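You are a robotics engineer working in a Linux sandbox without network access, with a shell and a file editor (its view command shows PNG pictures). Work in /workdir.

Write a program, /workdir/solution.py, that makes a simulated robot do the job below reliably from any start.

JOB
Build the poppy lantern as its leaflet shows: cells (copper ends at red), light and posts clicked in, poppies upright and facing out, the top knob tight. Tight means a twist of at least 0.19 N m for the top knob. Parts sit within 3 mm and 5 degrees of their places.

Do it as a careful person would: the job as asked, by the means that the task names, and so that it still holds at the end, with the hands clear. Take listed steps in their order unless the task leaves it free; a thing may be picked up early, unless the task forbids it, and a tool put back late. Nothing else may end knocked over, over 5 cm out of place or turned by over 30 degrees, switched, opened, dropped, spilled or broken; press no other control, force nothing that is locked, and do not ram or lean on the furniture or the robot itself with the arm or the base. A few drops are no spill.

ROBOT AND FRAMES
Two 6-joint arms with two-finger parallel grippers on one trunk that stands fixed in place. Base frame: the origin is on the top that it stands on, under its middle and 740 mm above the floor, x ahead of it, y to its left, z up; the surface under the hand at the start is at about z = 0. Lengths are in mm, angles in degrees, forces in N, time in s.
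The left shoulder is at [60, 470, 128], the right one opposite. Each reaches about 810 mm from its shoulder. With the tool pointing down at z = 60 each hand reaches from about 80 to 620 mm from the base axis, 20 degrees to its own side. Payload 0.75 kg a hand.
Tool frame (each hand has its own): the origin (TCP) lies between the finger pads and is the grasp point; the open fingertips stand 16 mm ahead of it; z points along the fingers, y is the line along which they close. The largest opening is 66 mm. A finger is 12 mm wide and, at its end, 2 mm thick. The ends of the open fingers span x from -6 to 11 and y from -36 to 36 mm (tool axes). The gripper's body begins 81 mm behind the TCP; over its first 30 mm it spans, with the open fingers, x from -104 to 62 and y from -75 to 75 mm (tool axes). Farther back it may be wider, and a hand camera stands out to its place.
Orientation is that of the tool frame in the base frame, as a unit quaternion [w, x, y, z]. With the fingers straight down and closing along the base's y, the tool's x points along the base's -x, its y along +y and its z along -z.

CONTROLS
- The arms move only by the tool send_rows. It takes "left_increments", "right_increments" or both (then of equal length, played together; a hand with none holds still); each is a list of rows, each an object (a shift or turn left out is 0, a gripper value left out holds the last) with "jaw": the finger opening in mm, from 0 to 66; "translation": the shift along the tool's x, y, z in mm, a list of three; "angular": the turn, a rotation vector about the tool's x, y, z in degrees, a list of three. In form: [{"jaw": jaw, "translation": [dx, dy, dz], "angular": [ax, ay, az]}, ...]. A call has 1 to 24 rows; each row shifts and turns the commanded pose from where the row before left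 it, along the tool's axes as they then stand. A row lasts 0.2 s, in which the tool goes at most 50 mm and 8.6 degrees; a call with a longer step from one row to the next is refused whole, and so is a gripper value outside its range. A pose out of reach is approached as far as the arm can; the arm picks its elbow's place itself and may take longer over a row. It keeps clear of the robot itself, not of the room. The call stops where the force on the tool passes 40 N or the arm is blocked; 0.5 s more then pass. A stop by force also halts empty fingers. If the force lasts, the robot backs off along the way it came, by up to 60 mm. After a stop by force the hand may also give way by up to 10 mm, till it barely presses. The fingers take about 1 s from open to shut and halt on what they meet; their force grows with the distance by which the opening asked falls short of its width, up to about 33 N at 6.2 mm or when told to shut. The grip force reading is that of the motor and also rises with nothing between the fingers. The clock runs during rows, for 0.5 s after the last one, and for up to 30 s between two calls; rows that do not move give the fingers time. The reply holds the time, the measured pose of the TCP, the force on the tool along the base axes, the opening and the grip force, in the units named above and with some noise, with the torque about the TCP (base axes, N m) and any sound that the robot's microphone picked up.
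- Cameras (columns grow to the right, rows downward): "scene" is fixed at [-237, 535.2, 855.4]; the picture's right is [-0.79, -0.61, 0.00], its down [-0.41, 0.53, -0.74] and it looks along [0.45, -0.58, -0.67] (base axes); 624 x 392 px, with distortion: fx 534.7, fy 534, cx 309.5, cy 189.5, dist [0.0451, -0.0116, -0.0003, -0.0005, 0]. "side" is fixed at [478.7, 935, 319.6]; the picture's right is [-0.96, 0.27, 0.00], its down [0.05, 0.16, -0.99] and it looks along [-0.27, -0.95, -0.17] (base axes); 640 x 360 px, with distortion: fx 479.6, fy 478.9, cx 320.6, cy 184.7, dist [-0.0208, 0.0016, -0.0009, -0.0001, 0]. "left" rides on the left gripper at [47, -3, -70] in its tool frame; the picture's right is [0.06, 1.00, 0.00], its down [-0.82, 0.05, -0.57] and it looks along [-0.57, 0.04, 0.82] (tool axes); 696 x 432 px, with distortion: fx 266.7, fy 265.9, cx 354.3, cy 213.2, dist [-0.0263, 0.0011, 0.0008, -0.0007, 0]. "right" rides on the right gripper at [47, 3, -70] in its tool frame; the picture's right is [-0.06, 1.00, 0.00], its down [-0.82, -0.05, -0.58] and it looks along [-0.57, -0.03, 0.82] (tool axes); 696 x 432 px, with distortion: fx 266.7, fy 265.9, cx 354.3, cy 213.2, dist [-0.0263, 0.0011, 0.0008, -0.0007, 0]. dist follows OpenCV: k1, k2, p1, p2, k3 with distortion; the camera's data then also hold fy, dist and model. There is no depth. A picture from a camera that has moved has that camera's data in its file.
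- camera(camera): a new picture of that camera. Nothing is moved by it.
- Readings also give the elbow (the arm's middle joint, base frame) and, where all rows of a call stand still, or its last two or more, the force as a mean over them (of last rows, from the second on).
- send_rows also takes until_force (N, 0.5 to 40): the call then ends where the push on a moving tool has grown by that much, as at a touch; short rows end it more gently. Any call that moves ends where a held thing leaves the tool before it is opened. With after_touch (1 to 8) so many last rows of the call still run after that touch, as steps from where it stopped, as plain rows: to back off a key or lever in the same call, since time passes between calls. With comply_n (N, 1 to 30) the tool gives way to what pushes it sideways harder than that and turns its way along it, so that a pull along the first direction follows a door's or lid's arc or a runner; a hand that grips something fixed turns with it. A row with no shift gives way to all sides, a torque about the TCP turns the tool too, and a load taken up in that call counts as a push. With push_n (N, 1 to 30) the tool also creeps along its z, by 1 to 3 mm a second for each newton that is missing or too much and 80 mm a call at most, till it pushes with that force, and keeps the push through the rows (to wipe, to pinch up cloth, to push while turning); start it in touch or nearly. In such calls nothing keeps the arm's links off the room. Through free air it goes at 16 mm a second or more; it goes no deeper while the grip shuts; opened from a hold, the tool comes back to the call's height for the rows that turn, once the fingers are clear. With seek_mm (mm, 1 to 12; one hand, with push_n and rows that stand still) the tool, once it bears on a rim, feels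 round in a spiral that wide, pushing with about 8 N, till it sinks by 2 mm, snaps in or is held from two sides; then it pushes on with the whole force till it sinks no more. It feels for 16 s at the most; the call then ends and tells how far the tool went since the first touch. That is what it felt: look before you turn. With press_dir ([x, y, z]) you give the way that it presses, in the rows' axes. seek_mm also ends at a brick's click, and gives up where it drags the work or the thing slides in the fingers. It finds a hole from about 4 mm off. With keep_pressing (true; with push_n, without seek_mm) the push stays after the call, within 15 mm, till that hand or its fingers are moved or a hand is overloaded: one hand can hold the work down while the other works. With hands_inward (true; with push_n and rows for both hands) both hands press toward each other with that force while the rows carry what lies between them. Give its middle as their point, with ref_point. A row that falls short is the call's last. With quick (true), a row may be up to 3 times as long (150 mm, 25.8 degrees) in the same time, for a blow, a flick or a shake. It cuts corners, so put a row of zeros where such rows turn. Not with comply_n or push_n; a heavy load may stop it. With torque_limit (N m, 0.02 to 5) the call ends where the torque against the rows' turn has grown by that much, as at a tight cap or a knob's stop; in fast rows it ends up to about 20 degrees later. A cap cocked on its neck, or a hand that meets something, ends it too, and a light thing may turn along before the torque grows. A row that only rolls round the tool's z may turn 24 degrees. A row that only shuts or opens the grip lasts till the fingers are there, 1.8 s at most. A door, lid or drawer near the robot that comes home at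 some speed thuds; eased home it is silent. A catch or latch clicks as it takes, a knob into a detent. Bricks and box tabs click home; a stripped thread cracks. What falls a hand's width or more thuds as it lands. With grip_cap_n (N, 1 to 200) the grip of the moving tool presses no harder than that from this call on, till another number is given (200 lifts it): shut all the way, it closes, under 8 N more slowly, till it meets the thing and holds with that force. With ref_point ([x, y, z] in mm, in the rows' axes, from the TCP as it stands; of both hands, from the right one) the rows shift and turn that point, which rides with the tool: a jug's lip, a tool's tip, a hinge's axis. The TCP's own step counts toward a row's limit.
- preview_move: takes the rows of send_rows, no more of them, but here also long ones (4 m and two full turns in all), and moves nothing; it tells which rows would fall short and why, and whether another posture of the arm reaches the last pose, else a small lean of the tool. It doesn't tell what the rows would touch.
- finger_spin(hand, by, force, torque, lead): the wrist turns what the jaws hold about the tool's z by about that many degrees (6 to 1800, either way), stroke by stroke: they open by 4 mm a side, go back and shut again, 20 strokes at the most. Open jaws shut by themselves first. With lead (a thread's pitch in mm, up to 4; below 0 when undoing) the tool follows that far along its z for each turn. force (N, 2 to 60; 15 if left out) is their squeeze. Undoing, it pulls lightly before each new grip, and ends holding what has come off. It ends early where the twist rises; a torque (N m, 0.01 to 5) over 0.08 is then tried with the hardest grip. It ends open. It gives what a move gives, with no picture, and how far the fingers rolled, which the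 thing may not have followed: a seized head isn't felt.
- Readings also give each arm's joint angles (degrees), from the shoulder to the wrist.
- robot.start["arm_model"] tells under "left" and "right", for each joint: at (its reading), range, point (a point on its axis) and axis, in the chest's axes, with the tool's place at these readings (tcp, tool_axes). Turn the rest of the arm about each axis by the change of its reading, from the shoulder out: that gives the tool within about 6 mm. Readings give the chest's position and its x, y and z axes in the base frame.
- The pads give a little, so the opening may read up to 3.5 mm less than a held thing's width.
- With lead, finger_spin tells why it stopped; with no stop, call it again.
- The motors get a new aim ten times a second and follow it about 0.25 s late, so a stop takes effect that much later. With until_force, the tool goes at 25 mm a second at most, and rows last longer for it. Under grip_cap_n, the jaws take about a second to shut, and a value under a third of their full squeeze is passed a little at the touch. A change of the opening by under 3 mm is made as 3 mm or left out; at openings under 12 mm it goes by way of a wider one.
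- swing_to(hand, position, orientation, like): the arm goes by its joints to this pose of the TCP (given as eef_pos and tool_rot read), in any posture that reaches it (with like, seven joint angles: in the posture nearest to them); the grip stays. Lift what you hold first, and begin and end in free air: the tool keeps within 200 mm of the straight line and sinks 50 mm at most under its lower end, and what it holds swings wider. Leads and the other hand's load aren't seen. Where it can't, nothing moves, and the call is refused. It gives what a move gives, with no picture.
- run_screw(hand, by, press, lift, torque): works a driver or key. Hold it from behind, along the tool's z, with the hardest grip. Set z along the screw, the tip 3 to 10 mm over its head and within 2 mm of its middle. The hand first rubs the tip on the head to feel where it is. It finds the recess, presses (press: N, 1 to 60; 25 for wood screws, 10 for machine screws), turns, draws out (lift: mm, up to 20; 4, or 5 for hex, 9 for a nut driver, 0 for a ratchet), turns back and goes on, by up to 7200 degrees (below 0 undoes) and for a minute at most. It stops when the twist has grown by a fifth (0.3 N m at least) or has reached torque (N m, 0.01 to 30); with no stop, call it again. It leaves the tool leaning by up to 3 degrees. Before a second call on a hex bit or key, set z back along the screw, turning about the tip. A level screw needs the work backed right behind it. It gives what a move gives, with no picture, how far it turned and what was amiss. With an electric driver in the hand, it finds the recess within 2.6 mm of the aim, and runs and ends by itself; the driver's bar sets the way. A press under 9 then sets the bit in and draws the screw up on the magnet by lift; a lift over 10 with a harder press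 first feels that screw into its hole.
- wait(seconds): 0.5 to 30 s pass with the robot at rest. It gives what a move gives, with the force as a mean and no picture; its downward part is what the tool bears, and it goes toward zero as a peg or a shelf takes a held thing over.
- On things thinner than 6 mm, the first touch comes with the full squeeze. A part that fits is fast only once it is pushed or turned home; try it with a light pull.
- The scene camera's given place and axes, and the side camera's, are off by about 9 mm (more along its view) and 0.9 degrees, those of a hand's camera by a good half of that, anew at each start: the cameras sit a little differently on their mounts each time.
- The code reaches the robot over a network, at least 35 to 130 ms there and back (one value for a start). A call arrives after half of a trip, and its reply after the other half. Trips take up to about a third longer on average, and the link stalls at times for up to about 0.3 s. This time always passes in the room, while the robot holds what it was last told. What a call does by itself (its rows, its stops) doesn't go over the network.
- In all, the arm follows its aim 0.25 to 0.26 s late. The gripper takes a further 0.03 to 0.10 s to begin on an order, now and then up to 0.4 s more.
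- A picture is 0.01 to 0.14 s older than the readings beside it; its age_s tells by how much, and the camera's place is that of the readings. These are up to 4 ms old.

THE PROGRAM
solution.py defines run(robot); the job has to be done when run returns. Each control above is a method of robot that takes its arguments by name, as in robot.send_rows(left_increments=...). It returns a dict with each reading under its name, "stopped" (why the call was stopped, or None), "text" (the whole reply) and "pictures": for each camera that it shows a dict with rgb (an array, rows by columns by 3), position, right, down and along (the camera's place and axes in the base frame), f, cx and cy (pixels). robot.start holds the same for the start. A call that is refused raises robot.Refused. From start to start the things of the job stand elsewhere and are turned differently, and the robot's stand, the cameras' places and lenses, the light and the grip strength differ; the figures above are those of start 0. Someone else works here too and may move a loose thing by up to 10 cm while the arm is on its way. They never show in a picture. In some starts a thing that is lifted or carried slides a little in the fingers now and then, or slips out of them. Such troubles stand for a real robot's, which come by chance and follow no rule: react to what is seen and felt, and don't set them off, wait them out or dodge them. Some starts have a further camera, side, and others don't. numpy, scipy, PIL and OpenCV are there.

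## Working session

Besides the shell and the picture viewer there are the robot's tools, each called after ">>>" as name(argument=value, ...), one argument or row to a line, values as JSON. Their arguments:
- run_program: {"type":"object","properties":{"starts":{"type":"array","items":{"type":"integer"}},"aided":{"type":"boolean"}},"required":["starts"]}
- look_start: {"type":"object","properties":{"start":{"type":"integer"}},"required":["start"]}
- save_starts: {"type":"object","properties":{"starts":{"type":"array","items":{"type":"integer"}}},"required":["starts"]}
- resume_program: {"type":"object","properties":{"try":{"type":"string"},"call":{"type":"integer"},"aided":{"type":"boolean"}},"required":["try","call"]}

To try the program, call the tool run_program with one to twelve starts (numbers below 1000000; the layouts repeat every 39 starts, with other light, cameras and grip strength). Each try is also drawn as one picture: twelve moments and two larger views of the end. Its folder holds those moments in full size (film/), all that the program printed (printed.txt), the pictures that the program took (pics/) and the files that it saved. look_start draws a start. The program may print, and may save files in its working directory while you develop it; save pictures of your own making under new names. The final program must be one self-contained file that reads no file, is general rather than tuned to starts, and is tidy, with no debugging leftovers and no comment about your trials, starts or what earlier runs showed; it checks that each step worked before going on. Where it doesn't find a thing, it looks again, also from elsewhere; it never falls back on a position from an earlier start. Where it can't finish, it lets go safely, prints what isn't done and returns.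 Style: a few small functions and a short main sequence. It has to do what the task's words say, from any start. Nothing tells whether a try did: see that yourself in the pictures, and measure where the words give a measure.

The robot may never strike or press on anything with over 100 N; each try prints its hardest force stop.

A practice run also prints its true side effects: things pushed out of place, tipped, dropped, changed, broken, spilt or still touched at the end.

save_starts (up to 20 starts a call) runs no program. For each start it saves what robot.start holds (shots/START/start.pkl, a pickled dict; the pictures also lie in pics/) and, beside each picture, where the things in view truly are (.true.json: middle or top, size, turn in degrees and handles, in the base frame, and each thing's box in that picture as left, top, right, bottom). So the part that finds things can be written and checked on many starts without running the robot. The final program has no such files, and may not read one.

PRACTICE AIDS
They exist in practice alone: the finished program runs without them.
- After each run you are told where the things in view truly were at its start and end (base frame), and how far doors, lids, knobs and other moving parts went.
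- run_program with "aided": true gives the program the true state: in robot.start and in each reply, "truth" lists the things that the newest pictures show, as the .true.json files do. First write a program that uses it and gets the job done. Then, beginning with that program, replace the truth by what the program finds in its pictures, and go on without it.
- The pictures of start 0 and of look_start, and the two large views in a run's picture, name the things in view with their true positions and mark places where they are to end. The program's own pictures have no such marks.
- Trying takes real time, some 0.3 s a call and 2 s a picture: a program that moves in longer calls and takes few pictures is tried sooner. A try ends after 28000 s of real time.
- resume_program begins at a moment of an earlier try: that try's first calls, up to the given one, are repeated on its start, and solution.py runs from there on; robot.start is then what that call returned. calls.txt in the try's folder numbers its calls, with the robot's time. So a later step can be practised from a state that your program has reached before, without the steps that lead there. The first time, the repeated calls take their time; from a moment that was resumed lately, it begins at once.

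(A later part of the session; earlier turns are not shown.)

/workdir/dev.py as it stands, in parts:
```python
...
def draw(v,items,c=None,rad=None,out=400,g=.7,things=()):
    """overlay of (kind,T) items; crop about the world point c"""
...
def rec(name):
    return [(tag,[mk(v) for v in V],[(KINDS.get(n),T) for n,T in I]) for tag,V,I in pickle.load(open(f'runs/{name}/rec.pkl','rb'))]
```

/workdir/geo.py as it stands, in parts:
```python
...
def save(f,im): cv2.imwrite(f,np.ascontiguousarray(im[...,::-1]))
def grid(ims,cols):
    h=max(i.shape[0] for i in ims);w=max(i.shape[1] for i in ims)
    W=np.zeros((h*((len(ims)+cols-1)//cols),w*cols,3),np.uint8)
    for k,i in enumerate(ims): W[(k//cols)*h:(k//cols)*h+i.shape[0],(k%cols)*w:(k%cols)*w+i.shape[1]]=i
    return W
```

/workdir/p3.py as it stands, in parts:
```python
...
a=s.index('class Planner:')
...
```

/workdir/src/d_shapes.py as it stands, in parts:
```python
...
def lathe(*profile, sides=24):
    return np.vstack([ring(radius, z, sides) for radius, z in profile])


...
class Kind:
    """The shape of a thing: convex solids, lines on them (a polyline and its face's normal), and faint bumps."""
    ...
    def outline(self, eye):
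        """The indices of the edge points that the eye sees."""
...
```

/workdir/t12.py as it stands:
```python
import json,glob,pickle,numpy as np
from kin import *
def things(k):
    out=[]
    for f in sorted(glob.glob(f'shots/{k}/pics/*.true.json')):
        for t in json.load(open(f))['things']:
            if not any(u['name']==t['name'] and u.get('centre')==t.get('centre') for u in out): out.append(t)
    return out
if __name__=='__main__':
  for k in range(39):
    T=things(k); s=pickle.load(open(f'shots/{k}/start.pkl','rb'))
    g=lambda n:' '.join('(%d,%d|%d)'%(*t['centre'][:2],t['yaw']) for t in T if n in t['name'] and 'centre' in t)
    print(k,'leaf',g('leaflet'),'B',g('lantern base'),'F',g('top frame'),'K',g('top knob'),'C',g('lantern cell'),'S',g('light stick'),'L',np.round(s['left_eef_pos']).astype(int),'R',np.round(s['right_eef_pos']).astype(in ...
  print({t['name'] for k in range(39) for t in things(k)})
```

View /workdir/v/a.png

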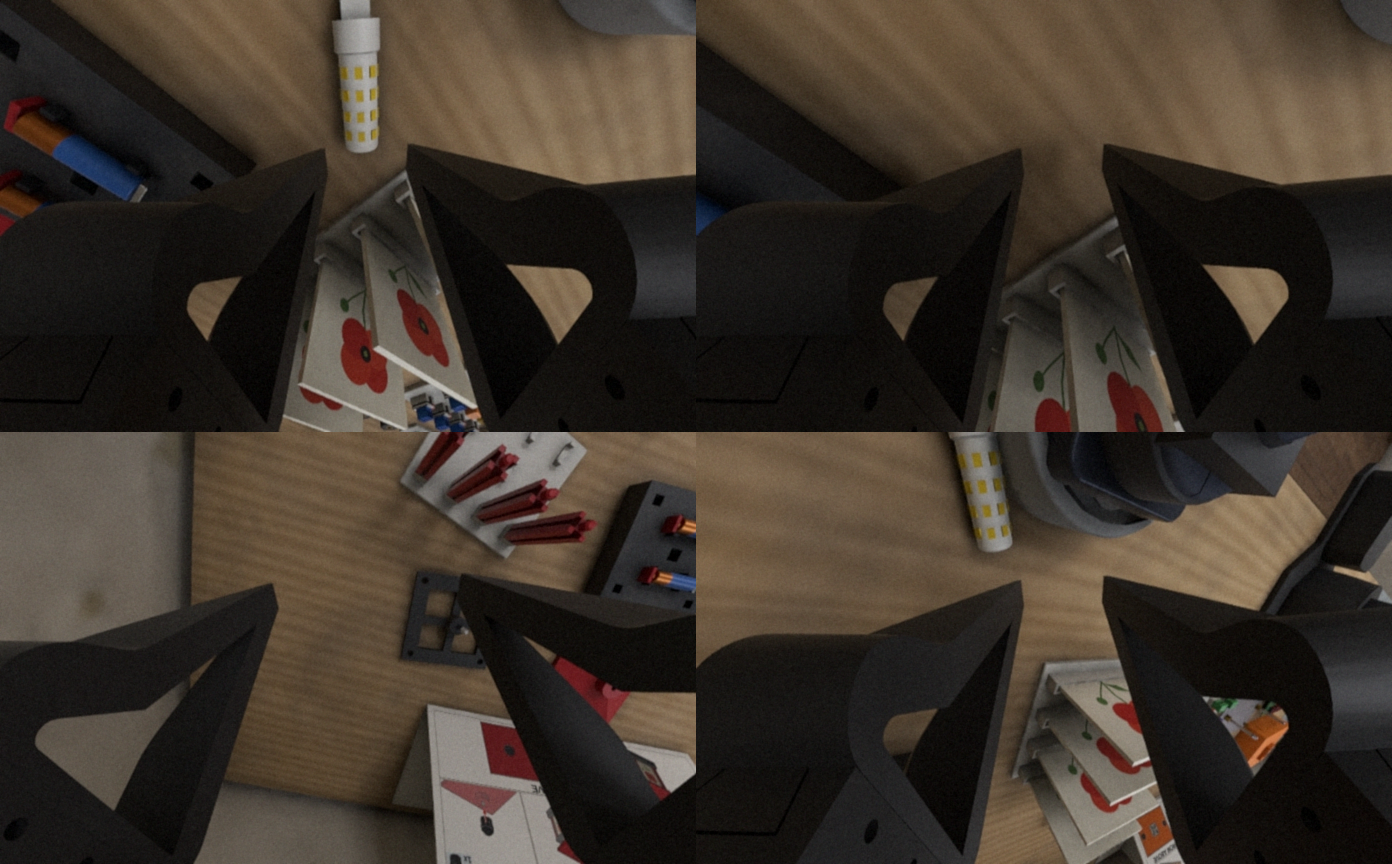

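```bash
cd /workdir && cat t71.py; cat src/e_vision.py src/f_find.py; sed -n 1,189p src/d_shapes.py
```

```text
from dev import *
exec(open('src/x_dev.py').read().split('job = run')[0].split('ALL =')[1].join(['ALL =','']))
def load(run,call):
    S=pickle.load(open(f'runs/{run}/states.pkl','rb'))
    st=pickle.load(open('shots/0/start.pkl','rb')); Arm.look=lambda s:None
    B=Builder(Rb(st)); call=max(c for c in S if c<=call); restore(B,S[call])
    for a in B.arms: a.reading=a.aim+sag(a.aim); a.width=PARTS[a.load.kind].width if a.load else OPEN
    return B
if __name__=='__main__':
    B=load('035_start25',153); arm=B.arms[0]; t=arm.load; print(arm.q,arm.T[:3,3],B.arms[1].q, B.arms[1].T[:3,3])
    P=Planner(B,t); _,G,seat,tw=P.plan(B.empty_seats(STICK,(BASE,),t)); T=shift(z=seat.depth+25)@seat.T@tw@inv(t.grip); print(T[:3,3],arm.solve(T))
    sp=Space(arm,B.things); body=hand_balls(arm.width,t); print('gap',sp.gap(arm.q,body),sp.gap(arm.solve(T),body))
    for z in 40,80,110,130: q=sp.raised(arm.q,z); print(z,q,sp.gap(q,body))
    print([ (t.kind.name,t.T[:3,3]) for t in B.things if t.kind is WALL])
# ---------------------------------------------------------------- pictures

LINEAR = (np.arange(256, dtype=np.float32) / 255) ** 2.2
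COLOURS = 'red', 'blue', 'copper', 'yellow', 'wood', 'dark', 'pale'


def ramp(x, zero, one):
    return np.clip((x - zero) / (one - zero), 0, 1)


def sample(image, uv, way=cv2.INTER_LINEAR):
    uv = uv.astype(np.float32)
    return cv2.remap(image, uv[..., 0], uv[..., 1], way, borderMode=cv2.BORDER_REPLICATE)


class View:
    """A picture from a hand's camera."""

    def __init__(self, arm, picture):
        self.arm, self.rgb = arm, np.ascontiguousarray(picture['rgb'], np.uint8)
        self.focus = np.array([picture['f'], picture['fy']])
        self.centre, self.dist = np.array([picture['cx'], picture['cy']]), picture['dist']
        axes = Rotation.from_matrix(np.array([picture['right'], picture['down'], picture['along']]).T)
        self.reading = inverse(arm.hand, pose(axes.as_matrix(), picture['position']) @ inv(MOUNT[arm.hand]))
        self.fingers = hand_kind(round(arm.width))
        self.load = [(arm.load.kind, arm.load.grip)] if arm.load else []
        self.place()

    def place(self):
        self.tool = forward(self.arm.hand, self.reading + self.arm.offsets)
        self.T = self.tool @ self.arm.mount

    def anchor(self, shape, T, things):
        """Corrects the camera's pose by a shape that stands at T; tells whether the picture shows it."""
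        fit = Fit(shape, T, (.7, .7, .7, .25, .25, .25), [self], things, (4, 2.5), .01)
        log('  anchor', self.arm.hand, fit.score, fit.seen, untwist(inv(T) @ fit.T))  #dev
        if fit.score > .5:
            self.T, self.tool = T @ inv(fit.T) @ self.T, T @ inv(fit.T) @ self.tool
        return fit.score > .5

    def moved(self, tool):
        """The same camera on an open hand elsewhere, to tell what it would show."""
        view = copy.copy(self)
        view.tool, view.T, view.fingers, view.load = tool, tool @ self.arm.mount, hand_kind(OPEN), []
        return view

    @functools.lru_cache(4)
    def light(self):
        return cv2.LUT(self.rgb, LINEAR)

    def tones(self):
        return np.log(cv2.GaussianBlur(self.rgb.astype(np.float32), (0, 0), .7) + 4)

    def colours(self):
        """How much each pixel has of each of COLOURS, judged against the table's; last, where the sight is free."""
        r, g, b = np.moveaxis(self.tones() - self.arm.wood, 2, 0)
        r, b = r - g, b - g
        grey = ramp(r, -.04, -.1) * ramp(r, -.4, -.3) * ramp(b, .04, .12)
        free = np.ones(g.shape, np.float32)
        for solid in self.fingers.solids[:2] + [apply(grip, s) for kind, grip in self.load for s in kind.solids]:
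            corners = self.pixels(apply(inv(self.arm.mount), solid))[0]
            cv2.fillConvexPoly(free, cv2.convexHull(corners.round().astype(np.int32)), 0)
        colours = dict(red=ramp(r, .25, .5) * ramp(b, -.1, .05), blue=ramp(r, -.3, -.45),
                       copper=ramp(r, .06, .2) * ramp(b, -.05, -.2),
                       yellow=ramp(b + 1.5 * r, -.06, -.2) * ramp(r, .02, -.04) * ramp(g, -.2, .1),
                       wood=ramp(np.hypot(r, b), .14, .07) * ramp(g, -1.1, -.8),
                       dark=grey * ramp(g, -.1, -.35), pale=grey * ramp(g, -.3, 0))
        free = 255 * cv2.erode(free, np.ones((7, 7)))
        return np.dstack([(colours[name] * free).astype(np.uint8) for name in COLOURS] + [free.astype(np.uint8)])

    def colours_at(self, points):
        """The colours at a grid of points; all zero where they are not in the picture."""
        uv, inside = self.pixels(apply(inv(self.T), points))
        return sample(self.colours, uv) * (inside[..., None] / np.float32(255))

    def pixels(self, points):
        """The pixels of points in the camera's frame, and which of them lie in the picture."""
        x, y = (points[..., k] / np.maximum(points[..., 2], 1) for k in (0, 1))
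        k1, k2, p1, p2, _ = self.dist
        r = np.minimum(x * x + y * y, 4)
        gain = 1 + r * (k1 + r * k2)
        uv = np.stack([x * gain + 2 * p1 * x * y + p2 * (r + 2 * x * x),
                       y * gain + 2 * p2 * x * y + p1 * (r + 2 * y * y)], -1) * self.focus + self.centre
        inside = (points[..., 2] > 10) & (uv > 3).all(-1) & (uv < np.array(self.rgb.shape[1::-1]) - 4).all(-1)
        return uv, inside

    def clear(self, points, things, sought=None):
        """Which points neither these things hide, nor the hand, nor its load, unless that is what is sought."""
        free = np.ones(len(points), bool)
        hand = [] if sought is TIPS else [(self.fingers, self.tool)]
        load = [(kind, self.tool @ grip) for kind, grip in self.load if sought not in (kind, FOOT)]
        for kind, T in hand + load + [(t.kind, t.T) for t in things]:
            eye, local = apply(inv(T), self.T[:3, 3]), apply(inv(T), points)
            free &= ~kind.hides(eye, local, .8 if kind is self.fingers else -.3)
        return free

    def outline(self, kind, T, things):
        """Where a thing's edges should show: pixels, normals, weights, and their shift per twist of the thing."""
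        seen = inv(self.T) @ T
        i = kind.outline(inv(seen)[:3, 3])
        i = i[self.pixels(apply(seen, kind.points[i]))[1]]
        i = i[self.clear(apply(T, kind.points[i]), things, kind)]
        points = apply(seen, kind.points[i])
        uv = self.pixels(points)[0]
        along = self.pixels(apply(seen, kind.points[i] + .1 * kind.pieces[i]))[0] - uv
        length = norm(along, axis=1) + 1e-9
        normal = along[:, ::-1] * (1, -1) / length[:, None]
        across = np.c_[normal, -(normal * points[:, :2]).sum(1) / points[:, 2]] * self.focus[0] / points[:, 2:]
        across = across @ seen[:3, :3]
        return uv, normal, np.minimum(1, length / .3), np.c_[across, np.radians(np.cross(kind.points[i], across))]

    def worth(self, kind, T, spread, things):
        """How much the picture can tell of a thing's pose."""
        _, _, weight, moves = self.outline(kind, T, things)
        moves = moves @ motions(spread).T
        return np.linalg.slogdet(np.eye(len(spread)) + moves.T * weight @ moves / 200)[1]

    def edges(self, uv, normal, reach):
        """At which offsets along each normal the picture has edges, and how clear they are, from 0 to 1."""
        t = np.arange(-reach - 1, reach + 1.01, .5)
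        line, along = uv[:, None] + t[:, None] * normal[:, None], normal[:, None, ::-1] * (1, -1)
        profile = sum(sample(self.light(), line + k * along, cv2.INTER_CUBIC) for k in (-1, 0, 1)) / 3
        slope = norm(profile[:, 3:] - profile[:, :-3], axis=2)
        level = norm(profile[:, 4:-1] + profile[:, 1:-4], axis=2) / 2
        before, here, after = slope[:, :-2], slope[:, 1:-1], slope[:, 2:]
        peak = (here > before) & (here >= after)
        offset = t[2:-3] + .25 + .25 * peak * (before - after) / np.where(peak, before - 2 * here + after, -1)
        strength = (here / (.06 * (level + .002) ** .6)) ** 3
        return offset, peak * strength / (1 + strength)


def motions(spread):
    """A spread, given for the six parts of a twist or as a list of twists, as such a list."""
    return np.diag(spread) if np.ndim(spread) == 1 else spread


class Fit:
    """The pose at which a shape's edges best match those in some pictures.

    spread is how far the guess may be off, in its own frame; slack is how far each camera's pose may be.
    """

    def __init__(self, kind, guess, spread, views, things=(), reaches=(8, 4, 2.5), slack=.5):
        prior = np.diag(np.tile(slack * np.array([1, 1, 1, .5, .5, .5]), 1 + len(views)) ** -2.)
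        prior[:6, :6] = np.linalg.inv(motions(spread).T @ motions(spread))
        x = np.zeros(len(prior))
        self.T, self.score, self.seen, self.sure = guess, 0, 0, prior[:6, :6]
        for reach in reaches:
            parts = []
            for k, view in enumerate(views):
                own = slice(6 + 6 * k, 12 + 6 * k)
                uv, normal, weight, moves = view.outline(kind, guess @ twist(x[:6]) @ twist(x[own]), things)
                if len(uv) > 5:
                    J = np.zeros((len(uv), len(x)))
                    J[:, :6] = J[:, own] = moves
                    parts.append((J, weight, *view.edges(uv, normal, reach)))
            if not parts:
                return
            J, weight, offset, strength = map(np.concatenate, zip(*parts))
            step = np.zeros(len(x))
            for blur in np.geomspace(reach / 2, max(.5, reach / 8), 8):
                near = strength * np.exp(-.5 * ((offset - (J @ step)[:, None]) / blur) ** 2)
                found = near.sum(1) + 1e-9
                pull = weight * found / (found + .25)
                weighted = J.T * pull / (2 * blur) ** 2
                H = weighted @ J + prior
                step = np.linalg.solve(H, weighted @ ((near * offset).sum(1) / found) - prior @ x)
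            x += step
        self.T, self.score, self.seen = guess @ twist(x[:6]), pull.sum() / weight.sum(), weight.sum()
        self.sure = np.linalg.inv(np.linalg.inv(H)[:6, :6])

    @property
    def merit(self):
        """How far the share of edges found lies beyond chance."""
        return (self.score - .35) * self.seen ** .5


# ---------------------------------------------------------------- finding things

def span(low, high, count):
    return np.linspace(low, high, count)


def fence(half_x, half_y, z, count=5):
    points = block(span(-half_x, half_x, count), span(-half_y, half_y, count), (z,))
    return points[(np.abs(points[:, :2]) == (half_x, half_y)).any(1)]


class Look:
    """How a thing at rest shows: (colour, weight, points) about its place on the table.

    period is the turn after which it looks the same; rests are the poses it may have about that place;
    spread is how far it may be from one of them.
    """

    def __init__(self, kind, probes, period, spread, rests=(np.eye(4),)):
        self.kind, self.probes, self.period, self.spread, self.rests = kind, probes, period, spread, rests


FLAT = 3, 3, .5, .3, .3, 4
LOOKS = {look.kind: look for look in [
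    Look(BASE, [('dark', .8, block(span(-54, 54, 6), span(-54, 54, 6), (26,))), ('dark', -.8, fence(73, 73, 26)),
                ('red', .4, block((27.7,), (-29, -23, 23, 29), (36,)))], 360, FLAT),
    Look(FRAME, [('dark', 1, np.vstack([fence(47, 47, 6), ring(26, 6, 4)])), ('dark', -.6, square(23, 6)),
                 ('dark', -.6, fence(66, 66, 6))], 90, FLAT),
    Look(ROOF, [('red', 1, block(span(-54, 54, 5), span(-54, 54, 5), (6,))), ('red', -1, fence(69, 69, 6))], 90, FLAT),
    Look(KNOB, [('dark', .6, ring(7, 16, 8)), ('dark', .4, ring(2, 26, 4)), ('dark', -1, ring(22, 16, 12))], 1,
         (3, 3, .5, .3, .3, 10), [turn('z', a) for a in (0, 15, 30)]),
    Look(CELL, [('blue', .6, block(span(-20, 4, 5), (-3, 3), (10,))), ('copper', .5, block((13, 20), (-3, 3), (10,))),
                ('blue', -.6, block((-16, 0), (-14, 14), (10,)))], 360, (3, 3, 3, .01, 6, 4),
         [shift(z=7), shift(z=14)]),
    Look(STICK, [('yellow', 1.5, block(span(-18, 18, 6), (-4, 4), (16,))),
                 ('pale', .4, block(span(-24, 24, 7), (0,), (10,))),
                 ('yellow', -1, np.vstack([block((-33, 33), (0,), (16,)), block((-10, 10), (-16, 16), (16,))]))],
         180, (3, 3, 3, 4, 5, 12), [shift(z=z) @ turn('y', lie) @ turn('z', a) @ shift(z=-35)
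                                    for z in (10, 15) for lie in (-91, 91) for a in (0, 22, 45, 67)]),
    Look(POST, [('red', 1, block(span(-52, 38, 9), (-3, 3), (12,))), ('red', -1, block(span(-40, 40, 5), (-17, 17), (12,)))],
         180, (5, 3, 5, 2, 2, 2), [shift(z=7.5) @ turn('y', lie) @ shift(z=-47) for lie in (-90, 90)]),
    Look(STAND, [('pale', 1, block(span(-102, -22, 4), span(-66, 66, 5), (6,))),
                 ('pale', -1, fence(74, 84, 6) - (45, 0, 0)), ('red', .3, block((0,), POST_SOCKETS, (60,)))], 360, FLAT),
    Look(RACK, [('pale', .3, fence(64, 45, 6)), ('pale', 1, block(RACK_SLOTS, (-34, 0, 34), (95,))),
                ('wood', -1, fence(60, 42, 6)), ('pale', -.5, fence(85, 62, 6)),
                ('pale', -.7, block((-72, -36, 0, 36, 72), (-34, 34), (95,)))], 180, FLAT),
    Look(LEAFLET, [('pale', 1, block((9,), span(-204, 204, 15), (6,))), ('pale', -1, block((-8,), span(-190, 190, 9), (6,))),
                   ('pale', -.3, block((6,), (-220, 220), (6,)))], 360, (3, 5, 1, .3, 1, 2), [turn('y', 25)])]}


class Chart:
    """The colours that some pictures agree on, over a part of the table."""
    CELL, RIM = 3, 75

    def __init__(self, views, low, high):
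        self.views, self.layers = views, {}
        axes = [np.arange(a - self.CELL * self.RIM, b + self.CELL * self.RIM, self.CELL) for a, b in zip(low, high)]
        self.grid = np.dstack(np.meshgrid(*axes, 0., indexing='ij'))
        self.places = self.grid[self.RIM:-self.RIM, self.RIM:-self.RIM]

    def layer(self, colour, z):
        if z not in self.layers:
            points, total = self.grid + (0, 0, z), 0
            for view in self.views:
                near = 9e4 / ((points - view.T[:3, 3]) ** 2).sum(2, keepdims=True)
                total = total + view.colours_at(points) * np.minimum(near, 2).astype(np.float32)
            self.layers[z] = np.moveaxis(total[..., :-1] / (total[..., -1:] + .02), 2, 0).copy()
        return self.layers[z][COLOURS.index(colour)]

    def places_like(self, look, count):
        """The best matching places for a look, as (score, pose on the table)."""
        rows, columns = self.places.shape[:2]
        best, yaws = np.full((rows, columns), -9, np.float32), np.zeros((rows, columns))
        for yaw in range(0, look.period, 4):
            score = np.zeros_like(best)
            for colour, weight, points in look.probes:
                cells = (apply(turn('z', yaw), points)[:, :2] / self.CELL).round().astype(int) + self.RIM
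                score += weight / len(points) * sum(self.layer(colour, z)[i:i + rows, j:j + columns]
                                                    for (i, j), z in zip(cells, points[:, 2]))
            yaws[score > best] = yaw
            best = np.maximum(best, score)
        peaks = np.argwhere(best == ndimage.maximum_filter(best, 9))
        peaks = sorted(map(tuple, peaks), key=lambda at: -best[at])[:count]
        return [(best[at], shift(*self.places[at]) @ turn('z', yaws[at])) for at in peaks]


def table_tone(views):
    """The colour of the table in these pictures: the commonest one on it."""
    points = block(span(80, 440, 40), span(-450, 200, 60), (0,))
    tones = []
    for view in views:
        uv, inside = view.pixels(apply(inv(view.T), points))
        tones.append(sample(view.tones(), uv[None])[0, inside & view.clear(points, ())])
    tones = np.vstack(tones)
    hue = tones[:, ::2] - tones[:, 1:2]
    warm = hue[:, 0] - hue[:, 1] > .2
    return np.median(tones[warm & (norm(hue - np.median(hue[warm], 0), axis=1) < .08)], 0)


def best_views(kind, T, views, things, count=4):
    """The pictures that show most of a shape."""
    return sorted(views, key=lambda view: -view.outline(kind, T, things)[2].sum())[:count]


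def best_fit(kind, guesses, spread, views, things=(), shaken=0, **options):
    """The best fit from these guesses, each also shaken a few times by its spread."""
    rng, ways = np.random.default_rng(0), motions(spread)
    guesses = [*guesses] + [T @ twist(rng.normal(0, .6, len(ways)) @ ways) for T in guesses for _ in range(shaken)]
    return max((Fit(kind, T, spread, views, things, **options) for T in guesses),
               key=lambda fit: fit.merit)


def wide_fit(kind, guesses, spread, views, things, reach, **options):
    """The best fit from the few of many guesses that look best at a first glance."""
    rough = [Fit(kind, T, spread, views, things, (reach,), **options) for T in guesses]
    return best_fit(kind, [fit.T for fit in sorted(rough, key=lambda fit: -fit.merit)[:10]], spread, views, things,
                    shaken=1, **options)


def find(kind, chart, things, count=1, riders=()):
    """Up to count things of this kind in the chart's pictures, apart from those known; riders may stand on them."""
    look, found = LOOKS[kind], []
    for match, place in chart.places_like(look, count + 2):
        if match > .5:
            guesses = [place @ rest for rest in look.rests]
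            blockers = things + [Thing(rider, place @ T) for rider, T in riders]
            views = best_views(kind, guesses[0], chart.views, blockers)
            fit = best_fit(kind, guesses, look.spread, views, blockers, shaken=8 // len(guesses))
            found += [(match + fit.score, Thing(kind, fit.T))] * int(fit.score > .46)
            log('  find', kind.name, match, fit.score, fit.T[:3, 3]) if kind not in (LEAFLET,) else 0  #dev
    chosen = []
    for merit, thing in sorted(found, key=lambda pair: -pair[0]):
        if merit > 1.05 and all(norm(thing.middle - t.middle) > 12 for t in things + chosen if t.kind is kind):
            chosen.append(thing)
    return chosen[:count]


def tint(view, colour, points, things):
    """How much of a colour a picture shows at these points, and how many of them it shows."""
    return view.colours_at(points[None])[0, view.clear(points, things)].sum(0)[[COLOURS.index(colour), -1]]


COPPER = block((13, 17, 21), (0,), (0,))
POPPY = block((0,), span(-14, 14, 5), span(50, 70, 5))


def facing(thing, views, things):
    """Above 0 where a cell's copper end, a pane's poppy or a flat of the stick's foot shows at +x, else below 0."""
    if thing.kind is STICK:
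        flat, corner = (Fit(FOOT, thing.T @ turn('z', spin), (.3, .3, .3, .1, .1, 4), views,
                            things + [Thing(SHAFT, thing.T)], (2.5, 2), .1) for spin in (0, 45))
        return flat.merit - corner.merit
    sums = np.full((2, 2), (0, 1.))
    for view, (side, half) in itertools.product(views, enumerate(QUARTERS[::2])):
        if thing.kind is PANE:
            toward = apply(inv(thing.T @ half), view.T[:3, 3]) - POPPY.mean(0)
            sums[side] += tint(view, 'red', apply(thing.T, POPPY), things) * max(0, toward[0] / norm(toward) - .15)
        elif thing.kind is CELL:
            sums[side] += tint(view, 'copper', apply(thing.T @ half, COPPER), things)
    front, back = (sums[:, 0] + .3) / sums[:, 1]
    return front - back


def table_edge(chart):
    """The y at which the table ends on the right."""
    x, y = chart.grid[:, 0, 0], chart.grid[0, :, 1]
    wood = chart.layer('wood', 0)[(x > 200) & (x < 480)].mean(0)
    return y[np.argmin(np.cumsum(wood[y < -450] - .25))]


# ---------------------------------------------------------------- shapes

QUARTERS = [turn('z', angle) for angle in (0, 90, 180, 270)]


def block(x, y, z):
    return np.array(list(itertools.product(x, y, z)), float)


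def ring(radius, z, sides=24):
    a = np.arange(sides) * 2 * np.pi / sides
    return np.c_[radius * np.cos(a), radius * np.sin(a), np.full(sides, z)]


def lathe(*profile, sides=24):
    return np.vstack([ring(radius, z, sides) for radius, z in profile])


def square(half, z):
    return apply(turn('z', 45), ring(half * 2 ** .5, z, 4))


def slab(half, bottom, top):
    return block((-half, half), (-half, half), (bottom, top))


def fourfold(points, x=0, y=0):
    return [apply(Q @ shift(x, y), points) for Q in QUARTERS]


def hull_edges(points):
    """The planes of a convex solid, and its edges with the normals of their two faces."""
    hull = ConvexHull(points)
    normals, edges = hull.equations[:, :3], []
    for i, (corners, neighbours) in enumerate(zip(hull.simplices, hull.neighbors)):
        edges += [(*points[np.delete(corners, k)], normals[i], normals[j])
                  for k, j in enumerate(neighbours) if j > i and normals[i] @ normals[j] < .9999]
    return np.unique(hull.equations.round(5), axis=0), edges


class Kind:
    """The shape of a thing: convex solids, lines on them (a polyline and its face's normal), and faint bumps."""

    def __init__(self, name, solids, lines=(), bumps=(), step=2.):
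        self.name, self.solids, self.lines = name, solids, lines
        self.planes, edges = zip(*map(hull_edges, solids))
        edges += ([(a, b, n, n) for line, n in lines for a, b in zip(line, line[1:])],)
        rows = []
        for k, group in enumerate(edges):
            for a, b, n1, n2 in group:
                count = max(1, int(norm(b - a) / step))
                rows += [np.r_[a + (b - a) * (i + .5) / count, (b - a) / count, n1, n2, k] for i in range(count)]
        rows = np.array(rows)
        drawn = rows[:, 12] == len(solids)
        for k, planes in enumerate(self.planes):
            buried = (rows[:, :3] @ planes[:, :3].T + planes[:, 3]).max(1) < .05
            keep = drawn | ~buried | (rows[:, 12] == k)
            rows, drawn = rows[keep], drawn[keep]
        self.points, self.pieces, self.left, self.right = np.split(rows[:, :12], 4, 1)
        self.drawn, self.sharp = drawn, (self.left * self.right).sum(1) < .7
        self.boxes = [((s.max(0) + s.min(0)) / 2, np.ptp(s, axis=0) / 2) for s in (*solids, *bumps)]
        corners = np.vstack(solids)
        self.middle, self.half = (corners.max(0) + corners.min(0)) / 2, np.ptp(corners, axis=0) / 2
        self.bottom, radius = corners[:, 2].min(), min(self.half.min(), 8)
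        fill = block(*(np.linspace(radius - h, h - radius, int(np.ceil(h / 12 + .3))) for h in self.half))
        self.balls = np.c_[fill + self.middle, np.full(len(fill), radius)]

    def hides(self, eye, points, grow=-.15):
        """Which points this shape covers for the eye."""
        hidden = np.zeros(len(points), bool)
        for planes in self.planes:
            a = planes[:, :3] @ eye + planes[:, 3] - grow
            b = points @ planes[:, :3].T + planes[:, 3] - grow
            t = a / np.where(a == b, 1e-9, a - b)
            enters = np.where(a > 0, np.where(b < 0, t, 2), 0).max(1)
            leaves = np.where((a <= 0) & (b > 0), t, 1).min(1)
            hidden |= enters < leaves
        return hidden

    def outline(self, eye):
        """The indices of the edge points that the eye sees."""
        toward = eye - self.points
        left, right = (toward * self.left).sum(1) > 0, (toward * self.right).sum(1) > 0
        facing = (toward * self.left).sum(1) > .4 * norm(toward, axis=1)
        i = np.flatnonzero((left != right) | (left & self.sharp) | (facing & self.drawn))
        return i[~self.hides(eye, self.points[i])]


def openings(loops):
    return [(np.vstack([loop, loop[:1]]), UP) for loop in loops]


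ALONG_X = turn('y', 90)
POST_SOCKETS = (-58.5, -19.5, 19.5, 58.5)
RACK_SLOTS = (-54, -18, 18, 54)

BASE = Kind('base', [slab(62, 0, 26)] + [block((x - 1.6, x + 1.6), (y - 7.7, y + 7.7), (25, 40))
                                          for x in (-27.7, 27.7) for y in (-26, 26)],
            openings(fourfold(square(5.25, 26), 46, 46) + [square(6.6, 26)]),
            [block((x - 5, x + 5), (y - 10.5, y + 10.5), (26, 38)) for x in (-20, 20) for y in (-26, 26)])
CELL = Kind('cell', [apply(ALONG_X, lathe((7, -24.5), (7, 24.3)))],
            [(apply(ALONG_X, ring(7.01, 8.4)[[k - 1, k]]), apply(ALONG_X, ring(1, 0, 48)[2 * k - 1]))
             for k in range(24)])
CHIP = np.array([(9.7, -1.8, -2.5), (9.7, 1.8, -2.5), (9.7, 1.8, 2.5), (9.7, -1.8, 2.5), (9.7, -1.8, -2.5)])
STICK = Kind('light stick', [lathe((9, 8), (9, 58.7), (7.8, 59.8)), lathe((10.5, 0), (10.5, 12)), slab(6, -11.8, 1)],
             [(apply(turn('z', a) @ shift(z=z + .3), CHIP), turn('z', a)[:3, 0])
              for a in range(0, 360, 45) for z in (20, 30, 40, 50)])
SHAFT, FOOT = Kind('shaft', STICK.solids[:2]), Kind('foot', [slab(6, -11.8, 0)], step=1)
POST = Kind('post', fourfold(np.vstack([block((2.2, 8), (2.2, 8), (0, 90)), block((4, 8), (4, 8), (95.3,))]))
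            + [slab(4, 0, 94.5), slab(4.9, -12, 1), lathe((3.55, 92), (3.55, 101.8), (2, 103.3), sides=16)])
PANE = Kind('pane', [block((-1.5, 1.5), (-41, 41), (0, 92))])
FRAME = Kind('top frame', [slab(56, 0, 8), lathe((10, 6), (10, 24.3)), lathe((2.8, 23), (2.8, 47.5), sides=12)],
             openings(fourfold(ring(4.3, 8, 12), 46, 46) + fourfold(square(16.6, 8), 21.5, 21.5)))
ROOF = Kind('roof', [np.vstack([slab(61.1, 0, 8.1), [(0, 0, 28.7)]]), lathe((14, 10), (14, 37.1))],
            openings([ring(3.7, 37.1, 12)]))
KNOB = Kind('knob', [lathe((12.2, 0), (12.2, 12), sides=8),
                     lathe((12, 11), (13.3, 17.2), (12.8, 21), (7.8, 27), (.5, 31), sides=8)])
STAND = Kind('stand', [block((-110, 19.5), (-74.7, 74.7), (0, 4.5))]
             + [slab(8.3, 4, 19) + (0, y, 0) for y in POST_SOCKETS],
             bumps=[slab(10, 4, 19) + (-68, -45, 0)]
             + [block((x - 10.5, x + 10.5), (y - 2.5, y + 2.5), (4, 15)) for x in (-88, -48) for y in (16, 54)])
RACK = Kind('rack', [block((-67.5, 67.5), (-50, 50), (0, 5))]
            + [block((x - 5.3, x + 5.3), (-45.5, 45.5), (4, 19)) for x in RACK_SLOTS],
            openings([square(1, 19) * (2.6, 43, 1) + (x, 0, 0) for x in RACK_SLOTS]))
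LEAFLET = Kind('leaflet', [block((0, 3), (-211, 211), (0, 294))], step=6)
WALL = Kind('wall', [block((-500, 900), (-80, 0), (0, 900))], step=999)


FINGERTIP = 3, 0, 10
TIP = np.vstack([block((-1.3, 9), (0, 1.7), (16,)), block((-12.5, 14.9), (2.8, 14.8), (-14,))]) + (0, OPEN / 2, 0)
TIPS = Kind('open fingertips', [TIP, TIP * (1, -1, 1)])


@functools.cache
def hand_kind(width):
    finger = np.vstack([block((-1.5, 8.8), (0, 1.7), (15,)), block((-21, 19), (4.9, 24.4), (-37,)),
                        block((-25, 27), (6, 30), (-45, -62))]) + (0, width / 2, 0)
    return Kind('hand', [finger, finger * (1, -1, 1), block((-104, 30), (-75, 75), (-200, -78))], step=50)


def assembly(parts):
    """One shape made of these (kind, pose) pairs."""
    return Kind('assembly', [apply(T, solid) for kind, T in parts for solid in kind.solids],
                [(apply(T, line), T[:3, :3] @ normal) for kind, T in parts for line, normal in kind.lines], step=3)


class Thing:
    """A thing of some kind at the pose T, maybe in a seat, and home once it is fitted for good.

    While it is held, grip is its pose in the tool frame. front sums up how surely the pictures show it
    the right way round; misses are the places where it failed to go in; hops counts how often it was set down.
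    """

    def __init__(self, kind, T, seat=None):
        self.kind, self.T, self.seat, self.grip = kind, T, seat, None
        self.home, self.front, self.misses, self.hops = False, 0, [], 0

    def orient(self, evidence):
        """Turns the thing to its look-alike pose if, with this evidence, that one is likelier."""
        self.front += evidence
        if self.front < 0:
            flip = turn('z', 45 if self.kind is STICK else 180)
            self.front, self.T = -self.front, self.T @ flip
            if self.seat:
                self.seat.place = self.seat.place @ flip
            if self.grip is not None:
                self.grip = self.grip @ flip

    @property
    def middle(self):
        return apply(self.T, self.kind.middle)


PLINTHS = Thing(Kind('plinths', [block((-195, 170), (y - 72, y + 72), (0, 82)) for y in (-470, 470)], step=999),
                np.eye(4))


class Seat:
    """A place on a carrier, or on the table, into which a thing slides down by depth."""

    def __init__(self, carrier, place, depth=0):
        self.carrier, self.place, self.depth = carrier, place, depth
        self.on = carrier.kind if carrier else None

    @property
    def T(self):
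        return self.carrier.T @ self.place if self.carrier else self.place
```

```bash
cd /workdir && cat dev.py show.py; cat src/b_arm.py src/a_math.py
```

```text
# dev helpers: import the modules of src/ as one namespace
import glob,pickle,time,sys
log=lambda *a: None
keep=checkpoint=log
exec(''.join(open(f).read() for f in sorted(glob.glob('/workdir/src/[a-w]_*.py'))))
np.set_printoptions(suppress=True,linewidth=200,precision=2)
from geo import gam,save,grid
from t12 import things as true_things
class Rb:
    def __init__(s,start): s.start=start
def run15(k):
    st,log=pickle.load(open(f'runs/015_start{k}/log.pkl','rb')); arms={h:Arm(Rb(st),h) for h in('right','left')}
    V=[]
    for tag,h,p,r,tr in log:
        v=View(arms[h],p); v.tag=tag; V.append(v)
    T={}
    for l in [st['truth']]+[l[4] for l in log]:
        for t in l or []:
            if 'centre' in t:
                g=T.setdefault(t['name'],[]); g[:]=[u for u in g if norm(np.subtract(u['centre'],t['centre']))>12]+[t]
    return arms,V,T
S15=[1,3,8,11,13,16,17,20,22,24,26,27]
def draw(v,items,c=None,rad=None,out=400,g=.7,things=()):
    """overlay of (kind,T) items; crop about the world point c"""
    if c is None: s=out/696; p=np.array([347.5,215.5]); W,H=out,int(432*s)
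    else:
        C=apply(inv(v.T),c); p=v.pixels(C)[0]; s=out/(2*rad*v.focus[0]/max(C[2],20)); W=H=out
    im=gam(cv2.warpAffine(v.rgb,np.array([[-s,0,W/2+s*p[0]],[0,-s,H/2+s*p[1]]]),(W,H),flags=cv2.INTER_CUBIC),g)
    for n,(kind,T) in enumerate(items):
        oth=[Thing(a,b) for a,b in items if b is not T]+list(things)
        for q in v.outline(kind,T,oth)[0]: cv2.circle(im,tuple(((np.array([W,H])/2-s*(q-p))*16).astype(int).tolist()),12,[(0,255,0),(0,255,255),(255,255,0),(255,0,255)][n%4],-1,cv2.LINE_AA,4)
    return im
def from_truth(T):
    out=[]
    for name,L in T.items():
        for t in L:
            name=t['name']; c=np.array(t['centre'],float); Y=turn('z',t['yaw']); P=shift(*c)@Y
            if name=='lantern base': out.append(Thing(BASE,P@shift(z=-c[2])))
            elif name=='top frame': out.append(Thing(FRAME,P@shift(z=-24)))
            elif name=='lantern roof': out.append(Thing(ROOF,P@shift(z=-c[2])))
            elif name=='top knob': out.append(Thing(KNOB,P@shift(z=-15)))
            elif name=='grooved post': out.append(Thing(POST,P@shift(z=-46)))
            elif name=='poppy pane': out.append(Thing(PANE,P@turn('z',-90)@shift(z=-46)))
            elif name=='lantern cell': out.append(Thing(CELL,P))
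            elif name=='light stick': out.append(Thing(STICK,P@turn('y',t['tilt'])@shift(z=-24)))
    ps=[t for t in out if t.kind is POST]
    if len(ps)==4:
        c=np.mean([t.T[:3,3] for t in ps],0); d=max(ps,key=lambda t:t.T[1,3]).T[:3,3]-c
        out.append(Thing(STAND,shift(c[0],c[1])@turn('z',heading(d)-90)))
    ps=[t for t in out if t.kind is PANE]
    if len(ps)==4:
        c=np.mean([t.T[:3,3] for t in ps],0); out.append(Thing(RACK,shift(c[0],c[1])@turn('z',heading(ps[0].T[:3,0]))))
    return out
def cal15(k):
    arms,V,T=run15(k); x=pickle.load(open('v/cal15.pkl','rb'))[k]
    for h,y in(('right',x[:12]),('left',x[12:24])): arms[h].offsets=y[:6]; arms[h].mount=MOUNT[h]@twist(y[6:])
    for v in V: v.place()
    return arms,V,from_truth(T)
KINDS={k.name:k for k in (BASE,CELL,STICK,POST,PANE,FRAME,ROOF,KNOB,STAND,RACK)}
class _A: pass
def mk(v):
    w=View.__new__(View); w.rgb=cv2.imdecode(v[0],1); w.arm=_A(); w.arm.hand,w.T,w.tool,w.focus,w.centre,w.dist,wd,w.arm.wood,w.arm.mount=v[1:10]; w.fingers=hand_kind(round(wd)); w.width=wd; w.load=v[10] and [(KINDS[n],g) for n,g in v[10]] if len(v)>10 else []; return w
def rec(name):
    return [(tag,[mk(v) for v in V],[(KINDS.get(n),T) for n,T in I]) for tag,V,I in pickle.load(open(f'runs/{name}/rec.pkl','rb'))]
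# show.py RUN tag kind first count [radius] [size] [cols] [z]: overlay crops
from dev import *
run,tag,name,first,count=sys.argv[1:6]; a=[float(x) for x in sys.argv[6:]]+[None]*4; rad,size,cols=a[0] or 80,int(a[1] or 400),int(a[2] or 4)
P=[r for r in rec(run) if r[0] in tag.split(',') and r[2] and r[2][0][0] and r[2][0][0].name.startswith(name)]; print(len(P),[p[0] for p in P][int(first):][:int(count)])
ims=[]
for tag,V,I in P[int(first):][:int(count)]:
    I=[i for i in I if i[0]]; c=apply(I[0][1],I[0][0].middle if a[3] is None else (0,0,a[3]))
    ims+=[draw(v,I,c,rad,size,.6) for v in V]
save('v/a.png',grid(ims,cols))
# ---------------------------------------------------------------- arms

SHOULDER = {'left': np.array([60., 470., 128.]), 'right': np.array([60., -470., 128.])}
MOUNT = {'left': twist([47.4, -3.2, -69.7, -28.06, -26.4, 83.64]),
         'right': twist([47.3, 2.8, -69.2, -26.84, -28.53, 90.22])}
LOWEST = np.array([-165, -98, 22, -165, 15, -168])
HIGHEST = np.array([165, 66, 172, 165, 122, 168])
UPPER_ARM, FOREARM, HAND, OPEN = np.hypot(59.55, 300), 300, 200, 66
KINK = heading([300, 59.55])


def links(hand, q):
    """The frames of the upper arm, the forearm and the tool."""
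    upper = shift(*SHOULDER[hand]) @ turn('z', q[0]) @ turn('y', q[1])
    fore = upper @ shift(59.55, 0, 300) @ turn('y', q[2]) @ turn('z', q[3])
    return upper, fore, fore @ shift(z=FOREARM) @ turn('y', q[4]) @ shift(z=HAND) @ turn('z', q[5])


def forward(hand, q):
    return links(hand, q)[2]


def inverse(hand, T):
    """The joint angles for a tool pose, elbow up and wrist bent down; stretched if it is out of reach."""
    w = T[:3, 3] - HAND * T[:3, 2] - SHOULDER[hand]
    c = np.clip((w @ w - UPPER_ARM ** 2 - FOREARM ** 2) / (2 * UPPER_ARM * FOREARM), -1, 1)
    s = np.sqrt(1 - c * c)
    waist, elbow = heading(w), heading([c, s]) + KINK
    shoulder = heading([w[2], norm(w[:2])]) - heading([UPPER_ARM + FOREARM * c, FOREARM * s]) - KINK
    M = (turn('y', -shoulder - elbow) @ turn('z', -waist) @ T)[:3, :3]
    wrist = heading(M[:2, 2]), heading([M[2, 2], norm(M[:2, 2])]), heading([-M[2, 0], M[2, 1]])
    return np.array([waist, shoulder, elbow, *wrist])


def in_range(q):
    return (LOWEST < q).all() and (q < HIGHEST).all()


def sag(q):
    """How far the soft joints hang below their aim."""
    reach = 300 * np.sin(np.radians(q[1] + q[2])) + UPPER_ARM * np.sin(np.radians(q[1] + KINK))
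    return np.array([0, .0022 * reach, .5, 0, 0, 0])


PLAY = np.array([.3, 1.3, .8, .6, .7, .5])     # a free joint rests at most this far from its aim
LAG = np.array([.15, .8, .25, .15, -.05, .2])  # how far it trails at the end of a run-up
RUN_UP = np.array([.8, 2.6, 0, 1.4, 0, 1.4])
FRICTION = np.array([0, 1.3, .5, 0, .4, 0])    # how much more it trails once it has turned back


class Arm:
    """One arm with its camera. Joint angles q are true ones: readings plus calibrated offsets."""

    def __init__(self, robot, hand):
        self.robot, self.hand = robot, hand
        self.offsets, self.mount, self.view, self.wood = np.zeros(6), MOUNT[hand], None, None
        self.load, self.lead, self.clicked, self.adrift, self.failures = None, LAG, False, True, []
        self.note(robot.start)
        self.aim = self.reading - sag(self.reading)

    def note(self, reply):
        w, x, y, z = reply[self.hand + '_tool_rot']
        R = Rotation.from_quat([x, y, z, w]).as_matrix()
        self.reading = inverse(self.hand, pose(R, reply[self.hand + '_eef_pos']))
        self.width, self.reply = reply[self.hand + '_width'], reply
        self.support, self.torque = reply[self.hand + '_wrist_force'][2], reply[self.hand + '_torque'][2]
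        self.clicked |= any(sound in reply.get('heard', '') for sound in ('snap', 'click'))

    @property
    def q(self):
        return self.reading + self.offsets

    @property
    def T(self):
        return forward(self.hand, self.q)

    def solve(self, T):
        """Joint angles for T, or None if they are out of range."""
        q = inverse(self.hand, T)
        return q if in_range(q) else None

    def play(self, rows, **options):
        """Sends rows. After a press, a stop or a row that fell short, the robot's aim is no longer known."""
        self.note(self.robot.send_rows(**{self.hand + '_increments': rows}, **options))
        failed = self.reply['stopped'] or 'short by' in self.reply['text']
        if failed or options:
            self.aim, self.adrift = self.reading - sag(self.reading), True
        if failed and not options:
            self.failures.append(self.T)
            raise Trouble(f'the {self.hand} arm could not follow')

    def send(self, path, jaw=None, **options):
        """Aims at these joint angles, one row each."""
        for first in range(0, len(path), 24):
            rows = []
            for q in path[first:first + 24]:
                T = forward(self.hand, self.aim)
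                step = untwist(inv(T) @ forward(self.hand, q - self.offsets - sag(q)))
                step = np.r_[step[:3].round(1), step[3:].round(2)]
                rows.append({'translation': step[:3].tolist(), 'angular': step[3:].tolist()})
                self.aim = inverse(self.hand, T @ twist(step))
            if jaw is not None:
                rows[0]['jaw'] = float(np.clip(jaw, 0, OPEN))
            self.play(rows, **options)

    @property
    def goal(self):
        """The joint angles that the present aim stands for."""
        return self.aim + self.offsets + sag(self.reading)

    def glide(self, way, speed=30):
        """Follows joint waypoints with a soft start and stop, at about speed mm a row."""
        way = np.array([self.goal, *way])
        dense = np.vstack([np.linspace(a, b, 6)[:-1] for a, b in zip(way, way[1:])] + [way[-1]])
        tools = [forward(self.hand, q) for q in dense]
        steps = [untwist(inv(a) @ b) for a, b in zip(tools, tools[1:])]
        cost = np.cumsum([0] + [max(norm(s[:3]), 5 * norm(s[3:]), 1e-6) for s in steps]) / speed
        rows = int(cost[-1]) + 3
        pace = np.minimum(1, np.minimum(np.arange(1, rows + 1), np.arange(rows, 0, -1)) / 3)
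        at = np.cumsum(pace) / pace.sum() * cost[-1]
        self.send(np.stack([np.interp(at, cost, joint) for joint in dense.T], 1))

    def settle(self, T, tip, tolerance):
        """Comes down to T, again and again in the same way, till the point tip is that near its place."""
        q = inverse(self.hand, T)
        lift, self.lead = inverse(self.hand, shift(z=10) @ T) - q, LAG.copy()
        back = lift / max(1, abs(lift[2]) / 3) - RUN_UP
        back[1] = min(back[1], -RUN_UP[1])
        self.glide([q + self.lead + back / 2], 15)
        for attempt in range(12):
            self.send([q + self.lead + f * back for f in (.5, 1, 1, .8, .6, .42, .27, .15, .06, 0)])
            miss = apply(T, tip) - apply(self.T, tip)
            log('   settle', miss, q - self.q)  #dev
            if norm(miss * (1, 1, .3)) < tolerance * (1 + .12 * attempt):
                break
            if norm(miss) > 20:
                raise Trouble(f'something holds the {self.hand} arm back')
            self.lead += (q - self.q) / (1.5 + attempt)

    def height(self, T):
        return self.T[2, 3] - T[2, 3]

    def plumb(self, T, height, speed=4):
        """Goes straight down or up to that height over T, leading the joints by their friction."""
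        start = forward(self.hand, self.goal - self.lead)[2, 3] - T[2, 3]
        way = np.array([inverse(self.hand, shift(z=z) @ T) for z in np.linspace(start, height, 7)])
        rising = FRICTION * np.clip(way[-1] - way[0], -1, 1) if height > max(start, 5) else 0
        self.glide(way[1:] + self.lead + rising, speed)

    def rise(self, T, height):
        self.plumb(T, height, 8)
        if self.adrift:
            self.resync()

    def feel(self, force):
        """Presses down, and feels round for the hole where the load bears on a rim; tells whether it sank."""
        self.send([self.goal] * 2, push_n=force, seek_mm=3, press_dir=(-self.T[2, :3]).round(4).tolist())
        self.lead = np.zeros(6)
        return 'sank' in (self.reply['stopped'] or '')

    def roll(self, angle):
        """Turns the tool about its own axis."""
        count = int(np.ceil(abs(angle) / 22))
        step = round(angle / count, 2)
        self.aim[5] += count * step
        self.play([{'angular': [0, 0, step]}] * count)

    def jaw(self, width):
        self.send([self.goal] * (4 if width else 6), jaw=width)

    def resync(self):
        """Sets the aim afresh, after the robot has shifted it by itself."""
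        rest, self.adrift = self.reading - sag(self.reading), False
        self.aim = np.clip(self.aim, rest - PLAY, rest + PLAY)
        T = forward(self.hand, self.aim)
        x, y, z, w = Rotation.from_matrix(T[:3, :3]).as_quat().tolist()
        self.note(self.robot.swing_to(hand=self.hand, position=T[:3, 3].tolist(), orientation=[w, x, y, z]))

    def look(self):
        self.view = View(self, self.robot.camera(camera=self.hand)['pictures'][self.hand])
        return self.view

    def peek(self):
        """A picture with empty fingers opened out of the way."""
        if not self.load and self.width < OPEN - 3:
            self.jaw(OPEN)
        return self.look()


"""Builds the poppy lantern: cells, light stick, posts, panes, top frame, roof and knob.

Lengths are in mm, angles in degrees, poses are 4x4 matrices in the base frame.
"""
import copy
import functools
import itertools

import cv2
import numpy as np
from scipy import ndimage
from scipy.optimize import least_squares
from scipy.spatial import ConvexHull
from scipy.spatial.distance import cdist
from scipy.spatial.transform import Rotation

norm = np.linalg.norm


class Trouble(Exception):
    """A step did not work."""


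# ---------------------------------------------------------------- poses

def shift(x=0., y=0., z=0.):
    T = np.eye(4)
    T[:3, 3] = x, y, z
    return T


def turn(axis, angle):
    i, j = {'x': (1, 2), 'y': (2, 0), 'z': (0, 1)}[axis]
    c, s = np.cos(np.radians(angle)), np.sin(np.radians(angle))
    T = np.eye(4)
    T[i, i], T[i, j], T[j, i], T[j, j] = c, -s, s, c
    return T


def pose(R, p):
    T = np.eye(4)
    T[:3, :3], T[:3, 3] = R, p
    return T


def inv(T):
    return pose(T[:3, :3].T, -T[:3, :3].T @ T[:3, 3])


def apply(T, points):
    return np.asarray(points, float) @ T[:3, :3].T + T[:3, 3]


def twist(v):
    """The pose of a shift and a rotation vector."""
    return pose(cv2.Rodrigues(np.radians(v[3:]))[0], v[:3])


def untwist(T):
    return np.r_[T[:3, 3], Rotation.from_matrix(T[:3, :3]).as_rotvec(degrees=True)]


def apart(a, b, distance, angle):
    step = untwist(inv(a) @ b)
    return norm(step[:3]) > distance or norm(step[3:]) > angle


def wrap(angle, period=360):
    return (angle + period / 2) % period - period / 2


def heading(v):
    return np.degrees(np.arctan2(v[1], v[0]))


DOWN = turn('y', 180)
UP = np.array([0., 0., 1.])
```

```bash
cd /workdir && cat > t90.py <<'P'
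from dev import *
R=rec('037_start36'); print([(r[0],len(r[1])) for r in R])
FOOTK=Kind('f',[lathe((47,0),(47,30))])
V=[v for r in R if r[0] in('stock','lost') for v in r[1]]
ims=[]
sel=sorted(V,key=lambda v:-v.outline(FOOTK,np.eye(4),[])[2].sum())[:40:5]
for v in sel: ims.append(draw(v,[(FOOTK,np.eye(4))],np.array([10,-10,30.]),110,400,.6))
save('v/a.png',grid(ims,4))
P
python t90.py
```

```text
[('stock', 10), ('pick', 2), ('grip', 1), ('sight', 2), ('grip', 2), ('pick', 2), ('grip', 1), ('sight', 2), ('grip', 2), ('lost', 2), ('stock', 6), ('stock', 6), ('lost', 1), ('stock', 6), ('stock', 6), ('stock', 6), ('stock', 6), ('stock', 6), ('stock', 6), ('stock', 6)]
```

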